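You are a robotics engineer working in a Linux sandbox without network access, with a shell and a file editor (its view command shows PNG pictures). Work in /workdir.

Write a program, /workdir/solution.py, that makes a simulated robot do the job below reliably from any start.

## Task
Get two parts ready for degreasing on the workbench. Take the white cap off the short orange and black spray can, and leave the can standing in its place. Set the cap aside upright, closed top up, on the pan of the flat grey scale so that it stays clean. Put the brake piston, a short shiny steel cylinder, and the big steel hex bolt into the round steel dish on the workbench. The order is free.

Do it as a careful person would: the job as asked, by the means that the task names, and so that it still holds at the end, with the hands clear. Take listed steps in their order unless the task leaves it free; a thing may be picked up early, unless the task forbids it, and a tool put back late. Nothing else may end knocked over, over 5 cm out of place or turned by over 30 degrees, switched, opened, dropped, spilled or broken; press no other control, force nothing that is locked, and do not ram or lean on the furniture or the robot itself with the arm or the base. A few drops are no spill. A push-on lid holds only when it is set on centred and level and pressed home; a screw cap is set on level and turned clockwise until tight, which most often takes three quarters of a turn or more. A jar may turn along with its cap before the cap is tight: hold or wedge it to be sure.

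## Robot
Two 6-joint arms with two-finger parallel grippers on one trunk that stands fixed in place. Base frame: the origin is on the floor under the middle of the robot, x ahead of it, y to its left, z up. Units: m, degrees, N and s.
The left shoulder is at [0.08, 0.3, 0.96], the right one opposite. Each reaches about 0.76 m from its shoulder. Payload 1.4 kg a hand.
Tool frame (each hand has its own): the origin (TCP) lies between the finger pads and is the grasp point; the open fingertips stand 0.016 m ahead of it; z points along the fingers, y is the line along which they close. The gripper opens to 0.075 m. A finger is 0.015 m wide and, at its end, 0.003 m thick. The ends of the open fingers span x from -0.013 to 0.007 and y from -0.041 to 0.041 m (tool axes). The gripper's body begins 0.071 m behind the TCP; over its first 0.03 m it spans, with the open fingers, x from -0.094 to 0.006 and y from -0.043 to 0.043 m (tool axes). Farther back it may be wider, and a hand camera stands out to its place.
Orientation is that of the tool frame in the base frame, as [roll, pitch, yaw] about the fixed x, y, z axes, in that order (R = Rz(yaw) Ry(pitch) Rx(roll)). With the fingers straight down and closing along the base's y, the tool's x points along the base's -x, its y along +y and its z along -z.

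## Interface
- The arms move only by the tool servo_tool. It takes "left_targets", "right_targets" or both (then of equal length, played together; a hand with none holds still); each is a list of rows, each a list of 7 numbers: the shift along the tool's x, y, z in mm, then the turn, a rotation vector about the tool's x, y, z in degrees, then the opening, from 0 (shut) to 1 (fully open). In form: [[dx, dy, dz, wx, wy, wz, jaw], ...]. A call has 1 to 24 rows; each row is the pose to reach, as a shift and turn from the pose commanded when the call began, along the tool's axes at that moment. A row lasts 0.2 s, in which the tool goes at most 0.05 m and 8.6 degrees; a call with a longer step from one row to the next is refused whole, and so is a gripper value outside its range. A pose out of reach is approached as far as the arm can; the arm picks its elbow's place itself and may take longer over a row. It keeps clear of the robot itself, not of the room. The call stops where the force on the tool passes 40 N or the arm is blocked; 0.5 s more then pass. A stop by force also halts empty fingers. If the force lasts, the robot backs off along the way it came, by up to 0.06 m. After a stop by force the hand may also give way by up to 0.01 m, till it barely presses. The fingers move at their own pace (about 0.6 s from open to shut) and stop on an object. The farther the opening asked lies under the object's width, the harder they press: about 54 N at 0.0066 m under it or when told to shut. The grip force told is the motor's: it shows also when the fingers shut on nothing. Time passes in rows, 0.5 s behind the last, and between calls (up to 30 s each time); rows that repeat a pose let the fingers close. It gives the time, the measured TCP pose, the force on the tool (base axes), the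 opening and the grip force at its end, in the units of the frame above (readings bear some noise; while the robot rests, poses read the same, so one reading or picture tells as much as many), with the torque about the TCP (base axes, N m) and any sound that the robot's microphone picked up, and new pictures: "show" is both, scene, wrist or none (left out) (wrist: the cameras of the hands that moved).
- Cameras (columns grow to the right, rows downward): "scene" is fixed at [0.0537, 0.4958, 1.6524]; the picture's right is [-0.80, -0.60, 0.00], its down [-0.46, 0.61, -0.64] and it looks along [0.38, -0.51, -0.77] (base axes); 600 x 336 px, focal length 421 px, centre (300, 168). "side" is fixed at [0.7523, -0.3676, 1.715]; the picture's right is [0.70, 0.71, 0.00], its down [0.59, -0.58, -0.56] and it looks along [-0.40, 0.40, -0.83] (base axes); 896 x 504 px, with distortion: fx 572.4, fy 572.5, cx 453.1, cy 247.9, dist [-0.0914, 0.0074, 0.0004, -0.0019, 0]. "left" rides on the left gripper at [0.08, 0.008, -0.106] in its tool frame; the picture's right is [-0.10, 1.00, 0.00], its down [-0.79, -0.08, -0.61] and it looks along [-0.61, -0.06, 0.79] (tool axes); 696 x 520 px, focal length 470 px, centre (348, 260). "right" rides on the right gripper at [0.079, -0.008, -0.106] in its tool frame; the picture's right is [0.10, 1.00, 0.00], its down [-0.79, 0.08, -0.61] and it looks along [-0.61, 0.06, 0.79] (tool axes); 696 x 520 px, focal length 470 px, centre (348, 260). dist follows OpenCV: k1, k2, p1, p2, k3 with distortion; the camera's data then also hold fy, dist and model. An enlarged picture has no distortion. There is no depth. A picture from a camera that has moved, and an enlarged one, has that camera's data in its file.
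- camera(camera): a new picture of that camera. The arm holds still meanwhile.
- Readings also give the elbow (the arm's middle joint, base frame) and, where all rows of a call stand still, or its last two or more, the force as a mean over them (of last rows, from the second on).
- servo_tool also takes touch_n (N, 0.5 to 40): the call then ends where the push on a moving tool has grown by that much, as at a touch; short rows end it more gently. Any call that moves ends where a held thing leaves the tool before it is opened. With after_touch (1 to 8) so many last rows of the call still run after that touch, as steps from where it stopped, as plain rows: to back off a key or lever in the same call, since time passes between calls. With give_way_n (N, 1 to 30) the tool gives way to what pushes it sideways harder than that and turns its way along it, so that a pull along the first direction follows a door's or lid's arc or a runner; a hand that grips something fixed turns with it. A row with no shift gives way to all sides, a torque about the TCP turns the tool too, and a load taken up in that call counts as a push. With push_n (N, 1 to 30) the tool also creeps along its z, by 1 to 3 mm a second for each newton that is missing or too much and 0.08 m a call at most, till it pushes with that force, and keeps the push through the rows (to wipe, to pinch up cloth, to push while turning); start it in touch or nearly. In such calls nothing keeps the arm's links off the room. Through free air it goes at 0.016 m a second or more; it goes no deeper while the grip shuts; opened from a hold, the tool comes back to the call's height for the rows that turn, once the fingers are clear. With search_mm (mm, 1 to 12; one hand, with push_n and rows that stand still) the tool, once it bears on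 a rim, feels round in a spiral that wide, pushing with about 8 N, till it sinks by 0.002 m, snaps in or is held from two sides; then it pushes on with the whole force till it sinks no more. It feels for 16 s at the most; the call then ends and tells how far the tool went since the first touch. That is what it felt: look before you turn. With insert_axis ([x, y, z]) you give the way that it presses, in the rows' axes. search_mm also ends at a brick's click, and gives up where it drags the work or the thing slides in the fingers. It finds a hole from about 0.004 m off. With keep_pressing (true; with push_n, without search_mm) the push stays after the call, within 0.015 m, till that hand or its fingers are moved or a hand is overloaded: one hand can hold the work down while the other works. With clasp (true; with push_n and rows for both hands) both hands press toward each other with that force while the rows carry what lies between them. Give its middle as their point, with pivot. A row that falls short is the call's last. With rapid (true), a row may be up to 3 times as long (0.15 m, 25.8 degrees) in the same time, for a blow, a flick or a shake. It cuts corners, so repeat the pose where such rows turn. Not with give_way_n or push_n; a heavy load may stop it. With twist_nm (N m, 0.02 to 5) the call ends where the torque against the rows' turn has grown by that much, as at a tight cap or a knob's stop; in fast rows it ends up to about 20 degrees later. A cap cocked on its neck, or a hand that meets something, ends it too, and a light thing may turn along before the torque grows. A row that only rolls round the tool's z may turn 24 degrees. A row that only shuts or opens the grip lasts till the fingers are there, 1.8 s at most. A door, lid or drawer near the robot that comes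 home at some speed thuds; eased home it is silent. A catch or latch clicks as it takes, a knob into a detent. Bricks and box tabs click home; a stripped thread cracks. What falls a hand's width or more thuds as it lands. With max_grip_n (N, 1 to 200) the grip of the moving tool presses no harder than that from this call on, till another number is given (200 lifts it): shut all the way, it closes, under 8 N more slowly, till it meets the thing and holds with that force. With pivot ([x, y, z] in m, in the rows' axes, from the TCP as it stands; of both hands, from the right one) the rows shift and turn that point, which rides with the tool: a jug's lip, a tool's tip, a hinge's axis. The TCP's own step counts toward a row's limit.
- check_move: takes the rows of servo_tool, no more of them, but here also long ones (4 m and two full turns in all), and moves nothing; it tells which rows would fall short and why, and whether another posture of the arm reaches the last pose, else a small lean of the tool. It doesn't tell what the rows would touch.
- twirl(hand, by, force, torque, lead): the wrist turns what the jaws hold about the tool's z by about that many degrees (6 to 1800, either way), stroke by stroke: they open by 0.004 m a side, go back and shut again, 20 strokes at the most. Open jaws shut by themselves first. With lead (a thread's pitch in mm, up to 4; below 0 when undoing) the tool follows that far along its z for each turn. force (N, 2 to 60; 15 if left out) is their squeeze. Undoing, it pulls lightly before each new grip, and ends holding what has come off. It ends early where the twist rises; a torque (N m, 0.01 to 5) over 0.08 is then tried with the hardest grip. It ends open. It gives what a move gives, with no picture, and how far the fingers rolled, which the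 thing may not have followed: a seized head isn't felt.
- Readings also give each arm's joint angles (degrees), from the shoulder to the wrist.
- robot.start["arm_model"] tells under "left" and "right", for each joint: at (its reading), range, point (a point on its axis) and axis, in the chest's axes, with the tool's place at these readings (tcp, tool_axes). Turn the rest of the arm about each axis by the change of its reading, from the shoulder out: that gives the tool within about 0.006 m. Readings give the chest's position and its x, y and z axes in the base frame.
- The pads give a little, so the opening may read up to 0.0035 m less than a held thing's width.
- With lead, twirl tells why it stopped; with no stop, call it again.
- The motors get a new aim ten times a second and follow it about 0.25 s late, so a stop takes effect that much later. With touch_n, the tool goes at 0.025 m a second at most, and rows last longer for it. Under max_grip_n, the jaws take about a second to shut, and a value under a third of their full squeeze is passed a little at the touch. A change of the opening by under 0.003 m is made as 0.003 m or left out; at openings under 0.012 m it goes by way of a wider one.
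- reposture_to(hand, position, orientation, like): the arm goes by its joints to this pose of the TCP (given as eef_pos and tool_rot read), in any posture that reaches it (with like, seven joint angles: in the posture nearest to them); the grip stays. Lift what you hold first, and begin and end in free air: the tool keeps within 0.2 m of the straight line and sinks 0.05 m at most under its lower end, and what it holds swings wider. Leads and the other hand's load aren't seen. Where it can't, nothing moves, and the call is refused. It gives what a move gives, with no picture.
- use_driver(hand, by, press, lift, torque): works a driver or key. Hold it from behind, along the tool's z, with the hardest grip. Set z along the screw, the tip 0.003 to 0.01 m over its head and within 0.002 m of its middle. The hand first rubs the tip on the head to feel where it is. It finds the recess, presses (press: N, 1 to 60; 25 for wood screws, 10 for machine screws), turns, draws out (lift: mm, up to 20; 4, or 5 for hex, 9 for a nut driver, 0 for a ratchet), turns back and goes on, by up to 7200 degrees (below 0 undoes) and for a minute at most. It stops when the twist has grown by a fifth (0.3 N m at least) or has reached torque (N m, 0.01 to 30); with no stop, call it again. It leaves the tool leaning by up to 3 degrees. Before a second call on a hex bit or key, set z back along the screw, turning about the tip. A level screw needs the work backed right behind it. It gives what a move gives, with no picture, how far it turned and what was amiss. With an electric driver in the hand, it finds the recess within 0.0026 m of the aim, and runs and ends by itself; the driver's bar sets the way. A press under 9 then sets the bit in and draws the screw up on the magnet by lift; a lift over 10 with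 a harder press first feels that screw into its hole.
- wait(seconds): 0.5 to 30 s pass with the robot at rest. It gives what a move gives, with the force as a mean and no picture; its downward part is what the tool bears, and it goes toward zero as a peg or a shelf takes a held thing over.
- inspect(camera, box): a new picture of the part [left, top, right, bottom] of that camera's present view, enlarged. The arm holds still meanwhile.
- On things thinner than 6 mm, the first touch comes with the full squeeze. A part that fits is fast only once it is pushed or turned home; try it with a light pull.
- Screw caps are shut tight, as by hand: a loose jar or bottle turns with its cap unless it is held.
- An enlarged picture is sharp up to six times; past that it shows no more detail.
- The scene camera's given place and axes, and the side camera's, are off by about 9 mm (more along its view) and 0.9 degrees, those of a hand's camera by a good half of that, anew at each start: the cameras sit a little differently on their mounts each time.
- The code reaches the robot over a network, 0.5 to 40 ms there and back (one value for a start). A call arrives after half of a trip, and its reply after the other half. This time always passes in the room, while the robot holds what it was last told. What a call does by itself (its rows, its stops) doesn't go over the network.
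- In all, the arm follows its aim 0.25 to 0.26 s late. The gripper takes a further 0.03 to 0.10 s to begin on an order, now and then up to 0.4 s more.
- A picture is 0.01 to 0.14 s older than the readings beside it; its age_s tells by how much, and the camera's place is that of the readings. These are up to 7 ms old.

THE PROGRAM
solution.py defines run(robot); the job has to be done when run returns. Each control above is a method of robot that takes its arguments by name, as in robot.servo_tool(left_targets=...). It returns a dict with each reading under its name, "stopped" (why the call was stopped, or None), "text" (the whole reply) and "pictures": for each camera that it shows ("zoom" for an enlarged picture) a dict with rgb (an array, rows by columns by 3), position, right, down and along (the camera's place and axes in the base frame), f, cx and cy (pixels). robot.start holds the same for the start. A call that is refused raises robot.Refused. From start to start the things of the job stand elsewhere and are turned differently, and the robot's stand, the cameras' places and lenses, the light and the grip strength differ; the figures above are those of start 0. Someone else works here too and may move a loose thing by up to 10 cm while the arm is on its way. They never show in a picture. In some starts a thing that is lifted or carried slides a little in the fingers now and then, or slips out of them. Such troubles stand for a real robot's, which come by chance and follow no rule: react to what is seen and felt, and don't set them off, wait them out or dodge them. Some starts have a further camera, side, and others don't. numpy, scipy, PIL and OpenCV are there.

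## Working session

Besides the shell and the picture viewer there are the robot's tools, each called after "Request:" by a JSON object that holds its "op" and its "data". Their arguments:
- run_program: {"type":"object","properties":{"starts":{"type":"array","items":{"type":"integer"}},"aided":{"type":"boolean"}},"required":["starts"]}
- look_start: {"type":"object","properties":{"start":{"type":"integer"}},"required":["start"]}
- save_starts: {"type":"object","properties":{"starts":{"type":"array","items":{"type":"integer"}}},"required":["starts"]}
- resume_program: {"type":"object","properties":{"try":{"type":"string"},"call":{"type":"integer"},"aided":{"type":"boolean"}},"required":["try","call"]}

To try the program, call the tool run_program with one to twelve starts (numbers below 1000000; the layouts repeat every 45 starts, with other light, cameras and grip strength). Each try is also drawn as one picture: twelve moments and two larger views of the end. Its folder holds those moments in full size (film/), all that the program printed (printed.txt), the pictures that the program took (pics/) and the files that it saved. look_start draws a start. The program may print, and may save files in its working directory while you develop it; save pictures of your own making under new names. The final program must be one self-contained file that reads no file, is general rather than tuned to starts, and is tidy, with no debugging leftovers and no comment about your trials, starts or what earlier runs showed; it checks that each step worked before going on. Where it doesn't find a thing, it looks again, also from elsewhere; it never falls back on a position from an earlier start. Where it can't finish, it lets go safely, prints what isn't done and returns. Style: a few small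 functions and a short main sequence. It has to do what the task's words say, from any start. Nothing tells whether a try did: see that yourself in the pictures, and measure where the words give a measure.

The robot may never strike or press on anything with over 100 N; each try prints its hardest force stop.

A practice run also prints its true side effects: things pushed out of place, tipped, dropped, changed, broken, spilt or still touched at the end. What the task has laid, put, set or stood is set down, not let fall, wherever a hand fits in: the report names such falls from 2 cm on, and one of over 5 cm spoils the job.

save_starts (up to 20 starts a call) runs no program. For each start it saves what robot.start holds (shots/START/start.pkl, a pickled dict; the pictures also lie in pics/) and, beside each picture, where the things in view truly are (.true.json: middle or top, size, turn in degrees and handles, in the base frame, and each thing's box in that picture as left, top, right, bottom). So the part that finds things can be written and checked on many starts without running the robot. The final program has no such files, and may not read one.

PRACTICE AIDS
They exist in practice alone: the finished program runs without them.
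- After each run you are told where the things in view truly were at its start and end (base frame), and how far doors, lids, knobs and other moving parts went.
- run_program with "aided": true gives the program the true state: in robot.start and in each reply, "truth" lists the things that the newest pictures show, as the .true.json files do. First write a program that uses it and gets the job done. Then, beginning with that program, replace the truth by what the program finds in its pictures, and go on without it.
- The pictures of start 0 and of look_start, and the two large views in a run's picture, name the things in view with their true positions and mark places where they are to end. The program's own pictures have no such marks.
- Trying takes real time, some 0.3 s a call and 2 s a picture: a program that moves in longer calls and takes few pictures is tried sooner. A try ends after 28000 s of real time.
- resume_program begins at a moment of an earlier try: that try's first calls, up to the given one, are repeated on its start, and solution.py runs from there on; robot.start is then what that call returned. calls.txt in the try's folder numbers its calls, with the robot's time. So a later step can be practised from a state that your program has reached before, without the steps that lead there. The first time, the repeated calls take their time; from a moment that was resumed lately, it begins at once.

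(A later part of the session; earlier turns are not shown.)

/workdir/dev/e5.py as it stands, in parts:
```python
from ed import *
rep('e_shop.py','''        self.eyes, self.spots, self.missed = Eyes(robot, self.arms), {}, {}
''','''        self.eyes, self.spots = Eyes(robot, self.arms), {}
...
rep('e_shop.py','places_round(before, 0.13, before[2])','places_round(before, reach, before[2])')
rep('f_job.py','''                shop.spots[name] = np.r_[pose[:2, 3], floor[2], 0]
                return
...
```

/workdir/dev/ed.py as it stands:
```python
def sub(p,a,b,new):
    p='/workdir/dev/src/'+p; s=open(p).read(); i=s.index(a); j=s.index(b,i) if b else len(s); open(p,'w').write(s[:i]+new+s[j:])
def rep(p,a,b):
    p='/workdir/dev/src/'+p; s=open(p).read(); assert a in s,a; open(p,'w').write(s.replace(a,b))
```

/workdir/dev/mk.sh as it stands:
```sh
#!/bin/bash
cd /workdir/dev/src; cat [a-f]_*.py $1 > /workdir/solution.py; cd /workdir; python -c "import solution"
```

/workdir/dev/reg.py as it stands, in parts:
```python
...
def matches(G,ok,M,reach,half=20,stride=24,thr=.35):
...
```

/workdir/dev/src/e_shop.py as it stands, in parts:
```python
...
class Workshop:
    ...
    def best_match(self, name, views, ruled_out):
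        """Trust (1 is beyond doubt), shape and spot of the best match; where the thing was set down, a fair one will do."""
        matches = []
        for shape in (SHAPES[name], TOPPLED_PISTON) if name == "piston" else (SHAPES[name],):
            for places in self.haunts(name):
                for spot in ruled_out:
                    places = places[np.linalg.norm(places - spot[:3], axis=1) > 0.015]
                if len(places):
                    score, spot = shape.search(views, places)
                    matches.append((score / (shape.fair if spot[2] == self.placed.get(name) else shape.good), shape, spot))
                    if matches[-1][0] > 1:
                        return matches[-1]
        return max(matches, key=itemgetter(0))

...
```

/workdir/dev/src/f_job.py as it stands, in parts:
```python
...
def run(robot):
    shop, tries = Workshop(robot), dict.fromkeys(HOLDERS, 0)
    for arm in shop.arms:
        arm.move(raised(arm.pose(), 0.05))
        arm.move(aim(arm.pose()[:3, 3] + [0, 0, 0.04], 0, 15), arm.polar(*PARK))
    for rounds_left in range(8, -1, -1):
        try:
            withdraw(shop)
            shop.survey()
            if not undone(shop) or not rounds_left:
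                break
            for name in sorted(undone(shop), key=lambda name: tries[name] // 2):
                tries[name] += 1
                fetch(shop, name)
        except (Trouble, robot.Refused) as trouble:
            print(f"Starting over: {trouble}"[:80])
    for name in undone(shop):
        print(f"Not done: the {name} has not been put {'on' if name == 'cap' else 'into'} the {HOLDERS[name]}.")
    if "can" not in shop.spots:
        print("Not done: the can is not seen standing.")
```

Request:
{"op": "run_program", "data": {"starts": [56,57,58,59,60,61], "aided": true}}

```text
start 56: the program ran to its end; ended at 233 s after 184 calls; force stops 0; side effects: none; picture: runs/037_start56/film.png
truly, at the start (base frame, m): small capped brake cleaner can middle [0.423, -0.044, 0.931], turned 72.0 degrees; lid middle [0.423, -0.044, 1.003], turned 72.0 degrees; scale pan top [0.47, 0.25, 0.883], turned -90.0 degrees; brake piston middle [0.365, 0.047, 0.865], turned -69.0 degrees; steel parts dish middle [0.487, -0.213, 0.871], turned -17.0 degrees; M10 hex bolt middle [0.524, -0.062, 0.858], turned -48.0 degrees; scale tare key middle [0.37, 0.197, 0.879], slid to -0.0 (shut 0.0, open 0.002); parts scale middle [0.445, 0.25, 0.866], turned -90.0 degrees; sponge middle [0.63, -0.305, 0.866]; brake cleaner can middle [0.62, 0.265, 0.996], turned -90.0 degrees; copper paste tin middle [0.625, 0.16, 0.863], turned -90.0 degrees; left workbench drawer middle [0.625, 0.289, 0.724], slid to 0.0 (shut 0.0, open 0.685); middle workbench drawer middle [0.625, -0.15, 0.724], slid to 0.0 (shut 0.0, open 0.685); brake disc middle [0.67, -0.47, 0.852], turned -90.0 degrees; bench can spray button middle [0.62, 0.265, 1.153], slid to -0.0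 (shut 0.0, open 0.003); red workshop rag middle [0.7, 0.454, 0.855], its own corners [[0.57, 0.579, 0.853], [0.572, 0.332, 0.855], [0.829, 0.333, 0.853], [0.83, 0.58, 0.854]], 97% lying open
truly, at the end (base frame, m): small capped brake cleaner can middle [0.422, -0.044, 0.931], turned 72.0 degrees; lid middle [0.473, 0.247, 0.906], turned 113.0 degrees; scale pan top [0.47, 0.25, 0.883], turned -90.0 degrees; brake piston middle [0.456, -0.223, 0.879], turned -132.0 degrees; steel parts dish middle [0.487, -0.213, 0.871], turned -17.0 degrees; M10 hex bolt middle [0.513, -0.2, 0.872], turned -98.0 degrees; scale tare key middle [0.37, 0.197, 0.879], slid to -0.0 (shut 0.0, open 0.002); parts scale middle [0.445, 0.25, 0.866], turned -90.0 degrees; brake cleaner can middle [0.62, 0.265, 0.996], turned -90.0 degrees; bench can spray button middle [0.62, 0.265, 1.153], slid to -0.0 (shut 0.0, open 0.003)
truly, parts that move: scale tare key slides from 0 (shut) to 2 (open) mm: -0 at the start, -0 to -0 on the way, -0 at the end; left workbench drawer slides from 0 (shut) to 685 (open) mm: 0 at the start, 0 to 0 on the way, 0 at the end; middle workbench drawer slides from 0 (shut) to 685 (open) mm: 0 at the start, 0 to 0 on the way, 0 at the end; bench can spray button slides from 0 (shut) to 3 (open) mm: -0 at the start, -0 to -0 on the way, -0 at the end; bronze bush slides from 0 (shut) to 26 (open) mm: 0 at the start, 0 to 0 on the way, 0 at the end

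start 57: the program ran to its end; ended at 243 s after 193 calls; force stops 0; side effects: none; picture: runs/037_start57/film.png
truly, at the start (base frame, m): small capped brake cleaner can middle [0.538, -0.069, 0.931], turned -6.0 degrees; lid middle [0.538, -0.069, 1.003], turned -6.0 degrees; scale pan top [0.47, 0.25, 0.883], turned -90.0 degrees; brake piston middle [0.356, -0.107, 0.865], turned 59.0 degrees; steel parts dish middle [0.456, -0.247, 0.871], turned -27.0 degrees; M10 hex bolt middle [0.653, -0.146, 0.858], turned -24.0 degrees; scale tare key middle [0.37, 0.197, 0.879], slid to -0.0 (shut 0.0, open 0.002); parts scale middle [0.445, 0.25, 0.866], turned -90.0 degrees; sponge middle [0.63, -0.305, 0.866]; brake cleaner can middle [0.62, 0.265, 0.996], turned -90.0 degrees; copper paste tin middle [0.625, 0.16, 0.863], turned -90.0 degrees; left workbench drawer middle [0.625, 0.289, 0.724], slid to 0.0 (shut 0.0, open 0.685); middle workbench drawer middle [0.625, -0.15, 0.724], slid to 0.0 (shut 0.0, open 0.685); brake disc middle [0.67, -0.47, 0.852], turned -90.0 degrees; bench can spray button middle [0.62, 0.265, 1.153], slid to -0.0 (shut 0.0, open 0.003); wire brush middle [0.725, -0.21, 0.87], turned -90.0 degrees
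truly, at the end (base frame, m): small capped brake cleaner can middle [0.537, -0.069, 0.931], turned -5.0 degrees; lid middle [0.463, 0.255, 0.906], turned 18.0 degrees; scale pan top [0.47, 0.25, 0.883], turned -90.0 degrees; brake piston middle [0.426, -0.263, 0.879], turned 43.0 degrees; steel parts dish middle [0.456, -0.247, 0.871], turned -27.0 degrees; M10 hex bolt middle [0.47, -0.233, 0.872], turned -54.0 degrees; scale tare key middle [0.37, 0.197, 0.879], slid to -0.0 (shut 0.0, open 0.002); parts scale middle [0.445, 0.25, 0.866], turned -90.0 degrees; brake cleaner can middle [0.62, 0.265, 0.996], turned -90.0 degrees; bench can spray button middle [0.62, 0.265, 1.153], slid to -0.0 (shut 0.0, open 0.003); sponge middle [0.63, -0.305, 0.866]
truly, parts that move: scale tare key slides from 0 (shut) to 2 (open) mm: -0 at the start, -0 to -0 on the way, -0 at the end; left workbench drawer slides from 0 (shut) to 685 (open) mm: 0 at the start, 0 to 0 on the way, 0 at the end; middle workbench drawer slides from 0 (shut) to 685 (open) mm: 0 at the start, 0 to 0 on the way, 0 at the end; bench can spray button slides from 0 (shut) to 3 (open) mm: -0 at the start, -0 to -0 on the way, -0 at the end; bath timer dial turns from 0 (shut) to 90 (open) degrees: 0 at the start, 0 to 0 on the way, 0 at the end

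start 58: the program ran to its end; ended at 245 s after 203 calls; force stops 0; side effects: none; picture: runs/037_start58/film.png
truly, at the start (base frame, m): small capped brake cleaner can middle [0.554, 0.058, 0.931], turned 80.0 degrees; lid middle [0.554, 0.058, 1.003], turned 80.0 degrees; scale pan top [0.52, 0.2, 0.883], turned -90.0 degrees; brake piston middle [0.482, -0.05, 0.865], turned -81.0 degrees; steel parts dish middle [0.441, -0.287, 0.871], turned -149.0 degrees; M10 hex bolt middle [0.635, -0.132, 0.858], turned -159.0 degrees; scale tare key middle [0.42, 0.147, 0.879], slid to -0.0 (shut 0.0, open 0.002); parts scale middle [0.495, 0.2, 0.866], turned -90.0 degrees; sponge middle [0.68, -0.355, 0.866]; brake cleaner can middle [0.67, 0.215, 0.996], turned -90.0 degrees; left workbench drawer middle [0.675, 0.239, 0.724], slid to 0.0 (shut 0.0, open 0.685); middle workbench drawer middle [0.675, -0.2, 0.724], slid to 0.0 (shut 0.0, open 0.685); copper paste tin middle [0.675, 0.11, 0.863], turned -90.0 degrees
truly, at the end (base frame, m): small capped brake cleaner can middle [0.549, 0.062, 0.931], turned 81.0 degrees; lid middle [0.522, 0.203, 0.906], turned 94.0 degrees; scale pan top [0.52, 0.2, 0.883], turned -90.0 degrees; brake piston middle [0.435, -0.314, 0.879], turned -51.0 degrees; steel parts dish middle [0.441, -0.287, 0.871], turned -149.0 degrees; M10 hex bolt middle [0.453, -0.267, 0.872], turned 166.0 degrees; scale tare key middle [0.42, 0.147, 0.879], slid to -0.0 (shut 0.0, open 0.002); parts scale middle [0.495, 0.2, 0.866], turned -90.0 degrees
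truly, parts that move: scale tare key slides from 0 (shut) to 2 (open) mm: -0 at the start, -0 to -0 on the way, -0 at the end; left workbench drawer slides from 0 (shut) to 685 (open) mm: 0 at the start, 0 to 0 on the way, 0 at the end; middle workbench drawer slides from 0 (shut) to 685 (open) mm: 0 at the start, 0 to 0 on the way, 0 at the end; bench can spray button slides from 0 (shut) to 3 (open) mm: -0 at the start, -0 to -0 on the way, -0 at the end; right workbench drawer slides from 0 (shut) to 685 (open) mm: 0 at the start, 0 to 0 on the way, 0 at the end; bronze bush slides from 0 (shut) to 26 (open) mm: 0 at the start, 0 to 0 on the way, 0 at the end

start 59: the program ran to its end; ended at 239 s after 197 calls; force stops 0; side effects: none; picture: runs/037_start59/film.png
truly, at the start (base frame, m): small capped brake cleaner can middle [0.441, -0.065, 0.931], turned 22.0 degrees; lid middle [0.441, -0.065, 1.003], turned 22.0 degrees; scale pan top [0.47, 0.2, 0.883], turned -90.0 degrees; brake piston middle [0.408, 0.025, 0.865], turned -178.0 degrees; steel parts dish middle [0.424, -0.305, 0.871], turned 128.0 degrees; M10 hex bolt middle [0.631, -0.271, 0.858], turned -11.0 degrees; scale tare key middle [0.37, 0.147, 0.879], slid to -0.0 (shut 0.0, open 0.002); parts scale middle [0.445, 0.2, 0.866], turned -90.0 degrees; sponge middle [0.63, -0.355, 0.866]; wire brush middle [0.725, -0.26, 0.87], turned -90.0 degrees; brake cleaner can middle [0.62, 0.215, 0.996], turned -90.0 degrees; brake disc middle [0.67, -0.52, 0.852], turned -90.0 degrees; left workbench drawer middle [0.625, 0.239, 0.724], slid to 0.0 (shut 0.0, open 0.685); copper paste tin middle [0.625, 0.11, 0.863], turned -90.0 degrees; spanner middle [0.68, -0.03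, 0.854], turned -90.0 degrees; float bowl middle [0.8, -0.328, 0.867], turned -80.0 degrees
truly, at the end (base frame, m): small capped brake cleaner can middle [0.438, -0.065, 0.931], turned 22.0 degrees; lid middle [0.476, 0.193, 0.906], turned 71.0 degrees; scale pan top [0.47, 0.2, 0.883], turned -90.0 degrees; brake piston middle [0.441, -0.334, 0.879], turned 148.0 degrees; steel parts dish middle [0.424, -0.305, 0.871], turned 129.0 degrees; M10 hex bolt middle [0.41, -0.293, 0.872], turned 39.0 degrees; scale tare key middle [0.37, 0.147, 0.879], slid to -0.0 (shut 0.0, open 0.002); parts scale middle [0.445, 0.2, 0.866], turned -90.0 degrees; brake cleaner can middle [0.62, 0.215, 0.996], turned -90.0 degrees; bench can spray button middle [0.62, 0.215, 1.153], slid to -0.0 (shut 0.0, open 0.003); sponge middle [0.63, -0.355, 0.866]
truly, parts that move: scale tare key slides from 0 (shut) to 2 (open) mm: -0 at the start, -0 to -0 on the way, -0 at the end; left workbench drawer slides from 0 (shut) to 685 (open) mm: 0 at the start, 0 to 0 on the way, 0 at the end; bench can spray button slides from 0 (shut) to 3 (open) mm: -0 at the start, -0 to -0 on the way, -0 at the end; middle workbench drawer slides from 0 (shut) to 685 (open) mm: 0 at the start, 0 to 0 on the way, 0 at the end; bath timer dial turns from 0 (shut) to 90 (open) degrees: 0 at the start, 0 to 0 on the way, 0 at the end; bronze bush slides from 0 (shut) to 26 (open) mm: 0 at the start, 0 to 0 on the way, 0 at the end

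start 60: the program ran to its end; ended at 242 s after 190 calls; force stops 0; side effects: none; picture: runs/037_start60/film.png
truly, at the start (base frame, m): small capped brake cleaner can middle [0.554, 0.055, 0.931], turned -109.0 degrees; lid middle [0.554, 0.055, 1.003], turned -109.0 degrees; scale pan top [0.52, 0.3, 0.883], turned -90.0 degrees; brake piston middle [0.395, -0.011, 0.865], turned -69.0 degrees; steel parts dish middle [0.511, -0.255, 0.871], turned 165.0 degrees; M10 hex bolt middle [0.586, -0.027, 0.858], turned -147.0 degrees; scale tare key middle [0.42, 0.247, 0.879], slid to -0.0 (shut 0.0, open 0.002); parts scale middle [0.495, 0.3, 0.866], turned -90.0 degrees; sponge middle [0.68, -0.255, 0.866]; brake disc middle [0.72, -0.42, 0.852], turned -90.0 degrees; middle workbench drawer middle [0.675, -0.1, 0.724], slid to 0.0 (shut 0.0, open 0.685); brake cleaner can middle [0.67, 0.315, 0.996], turned -90.0 degrees; copper paste tin middle [0.675, 0.21, 0.863], turned -90.0 degrees; wire brush middle [0.775, -0.16, 0.87], turned -90.0 degrees; left workbench drawer middle [0.675, 0.339, 0.724], slid to 0.0 (shut 0.0, open 0.685); measuring jug middle [0.68, -0.62, 0.922], turned -90.0 degrees
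truly, at the end (base frame, m): small capped brake cleaner can middle [0.55, 0.055, 0.931], turned -110.0 degrees; lid middle [0.526, 0.296, 0.906], turned -91.0 degrees; scale pan top [0.52, 0.3, 0.883], turned -90.0 degrees; brake piston middle [0.481, -0.248, 0.879], turned -125.0 degrees; steel parts dish middle [0.511, -0.255, 0.871], turned 165.0 degrees; M10 hex bolt middle [0.531, -0.257, 0.872], turned -110.0 degrees; scale tare key middle [0.42, 0.247, 0.879], slid to -0.0 (shut 0.0, open 0.002); parts scale middle [0.495, 0.3, 0.866], turned -90.0 degrees
truly, parts that move: scale tare key slides from 0 (shut) to 2 (open) mm: -0 at the start, -0 to -0 on the way, -0 at the end; middle workbench drawer slides from 0 (shut) to 685 (open) mm: 0 at the start, 0 to 0 on the way, 0 at the end; left workbench drawer slides from 0 (shut) to 685 (open) mm: 0 at the start, 0 to 0 on the way, 0 at the end; bench can spray button slides from 0 (shut) to 3 (open) mm: -0 at the start, -0 to -0 on the way, -0 at the end; right workbench drawer slides from 0 (shut) to 685 (open) mm: 0 at the start, 0 to 0 on the way, 0 at the end

start 61: the program ran to its end; ended at 249 s after 202 calls; force stops 0; side effects: none; picture: runs/037_start61/film.png
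truly, at the start (base frame, m): small capped brake cleaner can middle [0.586, 0.044, 0.931], turned -133.0 degrees; lid middle [0.586, 0.044, 1.003], turned -133.0 degrees; scale pan top [0.47, 0.25, 0.883], turned -90.0 degrees; brake piston middle [0.528, -0.075, 0.865], turned 171.0 degrees; steel parts dish middle [0.494, -0.232, 0.871], turned -7.0 degrees; M10 hex bolt middle [0.6, -0.043, 0.858], turned -146.0 degrees; scale tare key middle [0.37, 0.197, 0.879], slid to -0.0 (shut 0.0, open 0.002); parts scale middle [0.445, 0.25, 0.866], turned -90.0 degrees; sponge middle [0.63, -0.305, 0.866]; brake cleaner can middle [0.62, 0.265, 0.996], turned -90.0 degrees; copper paste tin middle [0.625, 0.16, 0.863], turned -90.0 degrees; left workbench drawer middle [0.625, 0.289, 0.724], slid to 0.0 (shut 0.0, open 0.685); middle workbench drawer middle [0.625, -0.15, 0.724], slid to 0.0 (shut 0.0, open 0.685); brake disc middle [0.67, -0.47, 0.852], turned -90.0 degrees; bench can spray button middle [0.62, 0.265, 1.153], slid to -0.0 (shut 0.0, open 0.003); wire brush middle [0.725, -0.21, 0.87], turned -90.0 degrees
truly, at the end (base frame, m): small capped brake cleaner can middle [0.583, 0.043, 0.931], turned -133.0 degrees; lid middle [0.471, 0.246, 0.906], turned -130.0 degrees; scale pan top [0.47, 0.25, 0.883], turned -90.0 degrees; brake piston middle [0.462, -0.231, 0.879], turned 139.0 degrees; steel parts dish middle [0.494, -0.232, 0.871], turned -7.0 degrees; M10 hex bolt middle [0.516, -0.231, 0.872], turned -99.0 degrees; scale tare key middle [0.37, 0.197, 0.879], slid to -0.0 (shut 0.0, open 0.002); parts scale middle [0.445, 0.25, 0.866], turned -90.0 degrees; brake cleaner can middle [0.62, 0.265, 0.996], turned -90.0 degrees; bench can spray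 button middle [0.62, 0.265, 1.153], slid to -0.0 (shut 0.0, open 0.003); sponge middle [0.63, -0.305, 0.866]
truly, parts that move: scale tare key slides from 0 (shut) to 2 (open) mm: -0 at the start, -0 to -0 on the way, -0 at the end; left workbench drawer slides from 0 (shut) to 685 (open) mm: 0 at the start, 0 to 0 on the way, 0 at the end; middle workbench drawer slides from 0 (shut) to 685 (open) mm: 0 at the start, 0 to 0 on the way, 0 at the end; bench can spray button slides from 0 (shut) to 3 (open) mm: -0 at the start, -0 to -0 on the way, -0 at the end
```

```bash
cd /workdir/dev; python sm.py 037
```

```text
037_start56 || S ca.67 ta.57 sc.81 di.85 caC.71 piD.35 pi.82 boD.25 bo.50 | PISTON pick0.9 l.72 deli1.0 l.86 | BOLT pick0.2 l.68 deli0.9 l.04 LOOK:boD.44 | CAP pull0.9 deli1.0 l.63 || S ca.72 ta.54 sc.69 di.86 caC.22 caP.84 piD.82 boD.44 #184
037_start57 || S ca.71 ta.69 sc.72 di.82 caC.70 piD.30 pi.73 boD.19 bo.56 | PISTON pick0.9 l.66 deli1.0 l.86 | BOLT pick0.6 l.51 deli1.0 l.14 LOOK:boD.39 | CAP pull0.4 deli1.0 l.62 || S ca.68 ta.73 sc.68 di.82 caC.18 caP.81 piD.81 boD.42 #193
037_start58 || S ca.63 ta.73 sc.69 di.81 caC.69 piD.32 pi.73 boD.19 bo.55 | PISTON pick0.9 l.69 deli1.0 l.05 | BOLT pick0.8 l.61 deli0.9 l.41 | CAP pull0.8 deli1.0 l.45 || S ca.66 ta.67 sc.68 di.81 caC.23 caP.80 piD.92 boD.52 #203
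037_start59 || S ca.66 ta.66 sc.75 di.83 caC.69 piD.42 pi.78 boD.19 bo.49 | PISTON pick0.8 l.69 deli1.0 l.86 | BOLT pick0.8 l.35 deli1.0 l.18 LOOK:boD.55 | CAP pull0.8 deli1.0 l.60 || S ca.68 ta.61 sc.66 di.82 caC.27 caP.80 piD.91 boD.53 #197
037_start60 || S ca.69 ta.55 sc.69 di.74 caC.70 piD.22 pi.69 boD.19 bo.50 | PISTON pick0.9 l.70 deli1.0 l.85 | BOLT pick0.6 l.57 deli1.0 l.16 LOOK:boD.47 | CAP pull0.8 deli1.0 l.49 || S ca.70 ta.57 sc.67 di.71 caC.23 caP.74 piD.96 boD.41 #190
037_start61 || S ca.64 ta.44 sc.78 di.83 caC.68 piD.28 pi.77 boD.24 bo.53 | PISTON pick0.9 l.70 deli1.1 l.87 | BOLT pick0.7 l.50 deli0.9 l.06 LOOK:boD.50 | CAP pull0.6 deli1.0 l.62 || S ca.60 ta.50 sc.73 di.86 caC.20 caP.83 piD.82 boD.43 #202
```

Request:
{"op": "run_program", "data": {"starts": [62,63,64,65,66,67], "aided": true}}

```text
start 62: the program ran to its end; ended at 303 s after 216 calls; force stops 0; side effects: none; picture: runs/038_start62/film.png
truly, at the start (base frame, m): small capped brake cleaner can middle [0.693, 0.114, 0.931], turned -78.0 degrees; lid middle [0.693, 0.114, 1.003], turned -78.0 degrees; scale pan top [0.62, 0.3, 0.883], turned -90.0 degrees; brake piston middle [0.555, 0.123, 0.865], turned -112.0 degrees; steel parts dish middle [0.528, -0.219, 0.871], turned 175.0 degrees; M10 hex bolt middle [0.721, -0.027, 0.858], turned -35.0 degrees; scale tare key middle [0.52, 0.247, 0.879], slid to -0.0 (shut 0.0, open 0.002); parts scale middle [0.595, 0.3, 0.866], turned -90.0 degrees; brake cleaner can middle [0.77, 0.315, 0.996], turned -90.0 degrees; copper paste tin middle [0.775, 0.21, 0.863], turned -90.0 degrees; sponge middle [0.78, -0.255, 0.866]; left workbench drawer middle [0.775, 0.339, 0.724], slid to 0.0 (shut 0.0, open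 0.685); brake disc middle [0.82, -0.42, 0.852], turned -90.0 degrees
truly, at the end (base frame, m): small capped brake cleaner can middle [0.687, 0.114, 0.931], turned -79.0 degrees; lid middle [0.618, 0.309, 0.906], turned -71.0 degrees; scale pan top [0.62, 0.3, 0.883], turned -90.0 degrees; brake piston middle [0.556, -0.215, 0.879], turned -142.0 degrees; steel parts dish middle [0.528, -0.219, 0.871], turned 175.0 degrees; M10 hex bolt middle [0.509, -0.218, 0.872], turned 48.0 degrees; scale tare key middle [0.52, 0.247, 0.879], slid to -0.0 (shut 0.0, open 0.002); parts scale middle [0.595, 0.3, 0.866], turned -90.0 degrees
truly, parts that move: scale tare key slides from 0 (shut) to 2 (open) mm: -0 at the start, -0 to -0 on the way, -0 at the end; left workbench drawer slides from 0 (shut) to 685 (open) mm: 0 at the start, 0 to 0 on the way, 0 at the end; bench can spray button slides from 0 (shut) to 3 (open) mm: -0 at the start, -0 to -0 on the way, -0 at the end; middle workbench drawer slides from 0 (shut) to 685 (open) mm: 0 at the start, 0 to 0 on the way, 0 at the end; right workbench drawer slides from 0 (shut) to 685 (open) mm: 0 at the start, 0 to 0 on the way, 0 at the end

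start 63: the program ran to its end; ended at 252 s after 193 calls; force stops 0; side effects: none; picture: runs/038_start63/film.png
truly, at the start (base frame, m): small capped brake cleaner can middle [0.471, 0.056, 0.931], turned 67.0 degrees; lid middle [0.471, 0.056, 1.003], turned 67.0 degrees; scale pan top [0.52, 0.3, 0.883], turned -90.0 degrees; brake piston middle [0.418, -0.056, 0.865], turned -100.0 degrees; steel parts dish middle [0.45, -0.241, 0.871], turned -39.0 degrees; M10 hex bolt middle [0.594, -0.09, 0.858], turned 165.0 degrees; scale tare key middle [0.42, 0.247, 0.879], slid to -0.0 (shut 0.0, open 0.002); parts scale middle [0.495, 0.3, 0.866], turned -90.0 degrees; sponge middle [0.68, -0.255, 0.866]; brake cleaner can middle [0.67, 0.315, 0.996], turned -90.0 degrees; copper paste tin middle [0.675, 0.21, 0.863], turned -90.0 degrees; left workbench drawer middle [0.675, 0.339, 0.724], slid to 0.0 (shut 0.0, open 0.685); brake disc middle [0.72, -0.42, 0.852], turned -90.0 degrees; middle workbench drawer middle [0.675, -0.1, 0.724], slid to 0.0 (shut 0.0, open 0.685)
truly, at the end (base frame, m): small capped brake cleaner can middle [0.464, 0.059, 0.931], turned 68.0 degrees; lid middle [0.519, 0.297, 0.906], turned 102.0 degrees; scale pan top [0.52, 0.3, 0.883], turned -90.0 degrees; brake piston middle [0.419, -0.24, 0.879], turned -167.0 degrees; steel parts dish middle [0.45, -0.241, 0.871], turned -39.0 degrees; M10 hex bolt middle [0.473, -0.239, 0.872], turned -94.0 degrees; scale tare key middle [0.42, 0.247, 0.879], slid to -0.0 (shut 0.0, open 0.002); parts scale middle [0.495, 0.3, 0.866], turned -90.0 degrees; brake cleaner can middle [0.67, 0.315, 0.996], turned -90.0 degrees
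truly, parts that move: scale tare key slides from 0 (shut) to 2 (open) mm: -0 at the start, -0 to -0 on the way, -0 at the end; left workbench drawer slides from 0 (shut) to 685 (open) mm: 0 at the start, 0 to 0 on the way, 0 at the end; middle workbench drawer slides from 0 (shut) to 685 (open) mm: 0 at the start, 0 to 0 on the way, 0 at the end; bench can spray button slides from 0 (shut) to 3 (open) mm: -0 at the start, -0 to -0 on the way, -0 at the end; right workbench drawer slides from 0 (shut) to 685 (open) mm: 0 at the start, 0 to 0 on the way, 0 at the end

start 64: the program ran to its end; ended at 256 s after 198 calls; force stops 0; side effects: none; picture: runs/038_start64/film.png
truly, at the start (base frame, m): small capped brake cleaner can middle [0.553, 0.008, 0.931], turned -38.0 degrees; lid middle [0.553, 0.008, 1.003], turned -38.0 degrees; scale pan top [0.47, 0.2, 0.883], turned -90.0 degrees; brake piston middle [0.426, 0.028, 0.865], turned -75.0 degrees; steel parts dish middle [0.413, -0.233, 0.871], turned 163.0 degrees; M10 hex bolt middle [0.57, -0.101, 0.858], turned 109.0 degrees; scale tare key middle [0.37, 0.147, 0.879], slid to -0.0 (shut 0.0, open 0.002); parts scale middle [0.445, 0.2, 0.866], turned -90.0 degrees; sponge middle [0.63, -0.355, 0.866]; wire brush middle [0.725, -0.26, 0.87], turned -90.0 degrees; brake cleaner can middle [0.62, 0.215, 0.996], turned -90.0 degrees; brake disc middle [0.67, -0.52, 0.852], turned -90.0 degrees; left workbench drawer middle [0.625, 0.239, 0.724], slid to 0.0 (shut 0.0, open 0.685); copper paste tin middle [0.625, 0.11, 0.863], turned -90.0 degrees; spanner middle [0.68, -0.03, 0.854], turned -90.0 degrees; float bowl middle [0.8, -0.328, 0.867], turned -80.0 degrees
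truly, at the end (base frame, m): small capped brake cleaner can middle [0.549, 0.009, 0.931], turned -39.0 degrees; lid middle [0.459, 0.202, 0.906], turned -22.0 degrees; scale pan top [0.47, 0.2, 0.883], turned -90.0 degrees; brake piston middle [0.381, -0.218, 0.879], turned -162.0 degrees; steel parts dish middle [0.413, -0.233, 0.871], turned 163.0 degrees; M10 hex bolt middle [0.428, -0.231, 0.872], turned 84.0 degrees; scale tare key middle [0.37, 0.147, 0.879], slid to -0.0 (shut 0.0, open 0.002); parts scale middle [0.445, 0.2, 0.866], turned -90.0 degrees; brake cleaner can middle [0.62, 0.215, 0.996], turned -90.0 degrees; bench can spray button middle [0.62, 0.215, 1.153], slid to -0.0 (shut 0.0, open 0.003); sponge middle [0.63, -0.355, 0.866]
truly, parts that move: scale tare key slides from 0 (shut) to 2 (open) mm: -0 at the start, -0 to -0 on the way, -0 at the end; left workbench drawer slides from 0 (shut) to 685 (open) mm: 0 at the start, 0 to 0 on the way, 0 at the end; bench can spray button slides from 0 (shut) to 3 (open) mm: -0 at the start, -0 to -0 on the way, -0 at the end; middle workbench drawer slides from 0 (shut) to 685 (open) mm: 0 at the start, 0 to 0 on the way, 0 at the end; bronze bush slides from 0 (shut) to 26 (open) mm: 0 at the start, 0 to 0 on the way, 0 at the end

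start 65: the program ran to its end; ended at 251 s after 186 calls; force stops 0; side effects: none; picture: runs/038_start65/film.png
truly, at the start (base frame, m): small capped brake cleaner can middle [0.531, 0.102, 0.931], turned -53.0 degrees; lid middle [0.531, 0.102, 1.003], turned -53.0 degrees; scale pan top [0.52, 0.3, 0.883], turned -90.0 degrees; brake piston middle [0.428, -0.115, 0.865], turned 38.0 degrees; steel parts dish middle [0.596, -0.086, 0.871], turned 87.0 degrees; M10 hex bolt middle [0.659, 0.04, 0.858], turned 138.0 degrees; scale tare key middle [0.42, 0.247, 0.879], slid to -0.0 (shut 0.0, open 0.002); parts scale middle [0.495, 0.3, 0.866], turned -90.0 degrees; sponge middle [0.68, -0.255, 0.866]; brake disc middle [0.72, -0.42, 0.852], turned -90.0 degrees; middle workbench drawer middle [0.675, -0.1, 0.724], slid to 0.0 (shut 0.0, open 0.685); brake cleaner can middle [0.67, 0.315, 0.996], turned -90.0 degrees; copper paste tin middle [0.675, 0.21, 0.863], turned -90.0 degrees; wire brush middle [0.775, -0.16, 0.87], turned -90.0 degrees; left workbench drawer middle [0.675, 0.339, 0.724], slid to 0.0 (shut 0.0, open 0.685); measuring jug middle [0.68, -0.62, 0.922], turned -90.0 degrees
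truly, at the end (base frame, m): small capped brake cleaner can middle [0.528, 0.104, 0.931], turned -53.0 degrees; lid middle [0.517, 0.298, 0.906], turned -26.0 degrees; scale pan top [0.52, 0.3, 0.883], turned -90.0 degrees; brake piston middle [0.571, -0.095, 0.879], turned -22.0 degrees; steel parts dish middle [0.596, -0.086, 0.871], turned 87.0 degrees; M10 hex bolt middle [0.63, -0.077, 0.872], turned -114.0 degrees; scale tare key middle [0.42, 0.247, 0.879], slid to -0.0 (shut 0.0, open 0.002); parts scale middle [0.495, 0.3, 0.866], turned -90.0 degrees
truly, parts that move: scale tare key slides from 0 (shut) to 2 (open) mm: -0 at the start, -0 to -0 on the way, -0 at the end; middle workbench drawer slides from 0 (shut) to 685 (open) mm: 0 at the start, 0 to 0 on the way, 0 at the end; left workbench drawer slides from 0 (shut) to 685 (open) mm: 0 at the start, 0 to 0 on the way, 0 at the end; bench can spray button slides from 0 (shut) to 3 (open) mm: -0 at the start, -0 to -0 on the way, -0 at the end; bronze bush slides from 0 (shut) to 26 (open) mm: 0 at the start, 0 to 0 on the way, 0 at the end

start 66: the program ran to its end; ended at 254 s after 194 calls; force stops 0; side effects: none; picture: runs/038_start66/film.png
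truly, at the start (base frame, m): small capped brake cleaner can middle [0.499, 0.047, 0.931], turned 86.0 degrees; lid middle [0.499, 0.047, 1.003], turned 86.0 degrees; scale pan top [0.47, 0.3, 0.883], turned -90.0 degrees; brake piston middle [0.4, -0.096, 0.865], turned 138.0 degrees; steel parts dish middle [0.41, -0.231, 0.871], turned 77.0 degrees; M10 hex bolt middle [0.611, -0.089, 0.858], turned -13.0 degrees; scale tare key middle [0.37, 0.247, 0.879], slid to -0.0 (shut 0.0, open 0.002); parts scale middle [0.445, 0.3, 0.866], turned -90.0 degrees; sponge middle [0.63, -0.255, 0.866]; brake disc middle [0.67, -0.42, 0.852], turned -90.0 degrees; brake cleaner can middle [0.62, 0.315, 0.996], turned -90.0 degrees; copper paste tin middle [0.625, 0.21, 0.863], turned -90.0 degrees; wire brush middle [0.725, -0.16, 0.87], turned -90.0 degrees; left workbench drawer middle [0.625, 0.339, 0.724], slid to 0.0 (shut 0.0, open 0.685); measuring jug middle [0.63, -0.62, 0.922], turned -90.0 degrees; float bowl middle [0.8, -0.228, 0.867], turned -80.0 degrees
truly, at the end (base frame, m): small capped brake cleaner can middle [0.497, 0.045, 0.931], turned 85.0 degrees; lid middle [0.471, 0.307, 0.906], turned -129.0 degrees; scale pan top [0.47, 0.3, 0.883], turned -90.0 degrees; brake piston middle [0.38, -0.223, 0.879], turned 73.0 degrees; steel parts dish middle [0.41, -0.231, 0.871], turned 77.0 degrees; M10 hex bolt middle [0.424, -0.235, 0.872], turned 74.0 degrees; scale tare key middle [0.37, 0.247, 0.879], slid to -0.0 (shut 0.0, open 0.002); parts scale middle [0.445, 0.3, 0.866], turned -90.0 degrees; brake cleaner can middle [0.62, 0.315, 0.996], turned -90.0 degrees; bench can spray button middle [0.62, 0.315, 1.153], slid to -0.0 (shut 0.0, open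 0.003)
truly, parts that move: scale tare key slides from 0 (shut) to 2 (open) mm: -0 at the start, -0 to -0 on the way, -0 at the end; left workbench drawer slides from 0 (shut) to 685 (open) mm: 0 at the start, 0 to 0 on the way, 0 at the end; bench can spray button slides from 0 (shut) to 3 (open) mm: -0 at the start, -0 to -0 on the way, -0 at the end; middle workbench drawer slides from 0 (shut) to 685 (open) mm: 0 at the start, 0 to 0 on the way, 0 at the end; right workbench drawer slides from 0 (shut) to 685 (open) mm: 0 at the start, 0 to 0 on the way, 0 at the end

start 67: the program ran to its end; ended at 254 s after 196 calls; force stops 0; side effects: none; picture: runs/038_start67/film.png
truly, at the start (base frame, m): small capped brake cleaner can middle [0.598, 0.056, 0.931], turned 21.0 degrees; lid middle [0.598, 0.056, 1.003], turned 21.0 degrees; scale pan top [0.52, 0.25, 0.883], turned -90.0 degrees; brake piston middle [0.482, 0.035, 0.865], turned 69.0 degrees; steel parts dish middle [0.469, -0.194, 0.871], turned -75.0 degrees; M10 hex bolt middle [0.636, -0.224, 0.858], turned 171.0 degrees; scale tare key middle [0.42, 0.197, 0.879], slid to -0.0 (shut 0.0, open 0.002); parts scale middle [0.495, 0.25, 0.866], turned -90.0 degrees; sponge middle [0.68, -0.305, 0.866]; brake cleaner can middle [0.67, 0.265, 0.996], turned -90.0 degrees; copper paste tin middle [0.675, 0.16, 0.863], turned -90.0 degrees; left workbench drawer middle [0.675, 0.289, 0.724], slid to 0.0 (shut 0.0, open 0.685); middle workbench drawer middle [0.675, -0.15, 0.724], slid to 0.0 (shut 0.0, open 0.685); brake disc middle [0.72, -0.47, 0.852], turned -90.0 degrees
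truly, at the end (base frame, m): small capped brake cleaner can middle [0.595, 0.06, 0.931], turned 24.0 degrees; lid middle [0.525, 0.252, 0.906], turned 44.0 degrees; scale pan top [0.52, 0.25, 0.883], turned -90.0 degrees; brake piston middle [0.44, -0.194, 0.879], turned 47.0 degrees; steel parts dish middle [0.469, -0.194, 0.871], turned -75.0 degrees; M10 hex bolt middle [0.494, -0.192, 0.872], turned -96.0 degrees; scale tare key middle [0.42, 0.197, 0.879], slid to -0.0 (shut 0.0, open 0.002); parts scale middle [0.495, 0.25, 0.866], turned -90.0 degrees
truly, parts that move: scale tare key slides from 0 (shut) to 2 (open) mm: -0 at the start, -0 to -0 on the way, -0 at the end; left workbench drawer slides from 0 (shut) to 685 (open) mm: 0 at the start, 0 to 0 on the way, 0 at the end; middle workbench drawer slides from 0 (shut) to 685 (open) mm: 0 at the start, 0 to 0 on the way, 0 at the end; bench can spray button slides from 0 (shut) to 3 (open) mm: -0 at the start, -0 to -0 on the way, -0 at the end; bath timer dial turns from 0 (shut) to 90 (open) degrees: 0 at the start, 0 to 0 on the way, 0 at the end; bronze bush slides from 0 (shut) to 26 (open) mm: 0 at the start, 0 to 0 on the way, 0 at the end
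```

```bash
cd /workdir/dev; python sm.py 038
```

```text
038_start62 || S ca.65 ta.59 sc.62 di.82 caC.57 piD.28 pi.80 boD.18 bo.47 | PISTON pick0.5 l.72 deli1.0 l.77 | BOLT pick-0.9 drag0.3 DRAG l.61 l.60 pick0.4 l.58 deli0.9 l.19 | CAP pull0.1 deli1.0 l.39 || S ca.61 ta.62 sc.70 di.82 caC.21 caP.67 piD.86 boD.43 #216
038_start63 || S ca.67 ta.68 sc.77 di.82 caC.59 piD.28 pi.74 boD.16 bo.50 | PISTON pick0.9 l.76 deli1.1 l.99 | BOLT pick0.8 l.57 deli0.9 l.18 LOOK:boD.56 | CAP pull1.0 LOOK:sc.30 deli1.0 l.54 || S ca.71 ta.64 sc.69 di.83 caC.24 caP.78 piD.90 boD.52 #193
038_start64 || S ca.59 ta.66 sc.74 di.85 caC.69 piD.39 pi.78 boD.25 bo.55 | PISTON pick0.9 l.68 deli1.0 l.88 | BOLT pick0.5 l.51 deli1.0 l.21 | CAP pull0.7 deli1.0 l.41 || S ca.65 ta.51 sc.71 di.86 caC.19 caP.85 piD.86 boD.52 #198
038_start65 || S ca.71 ta.59 sc.75 di.73 caC.65 piD.26 pi.67 boD.22 bo.43 | PISTON pick0.8 l.74 deli1.0 l.87 | BOLT pick-0.0 drag-0.1 l.50 deli0.4 l.15 LOOK:boD.49 | CAP pull0.6 deli1.0 l.35 || S ca.68 ta.62 sc.67 di.75 caC.26 caP.72 piD.76 boD.38 #186
038_start66 || S ca.61 ta.67 sc.75 di.85 caC.68 piD.35 pi.75 boD.29 bo.48 | PISTON pick0.9 l.72 deli1.1 l.05 | BOLT pick0.8 l.38 deli1.0 l.31 | CAP pull1.0 deli1.0 l.65 || S ca.68 ta.69 sc.71 di.84 caC.22 caP.82 piD.83 boD.49 #194
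038_start67 || S ca.66 ta.55 sc.71 di.79 caC.66 piD.27 pi.72 boD.21 bo.45 | PISTON pick0.9 l.69 deli1.0 l.93 | BOLT pick0.8 l.57 deli0.8 l.25 | CAP pull0.7 deli1.0 l.60 || S ca.66 ta.53 sc.67 di.78 caC.19 caP.76 piD.85 boD.39 #196
```

```bash
cd /workdir/dev; python - <<'E'
from ed import *
rep('e_shop.py','if matches[-1][0] > 1:','if matches[-1][0] > 1.2:')
rep('f_job.py','print(f"Starting over: {trouble}"[:80])','print(f"Starting over: {trouble}")')
E
./mk.sh z_dev.py
```

```text
(no output)
```

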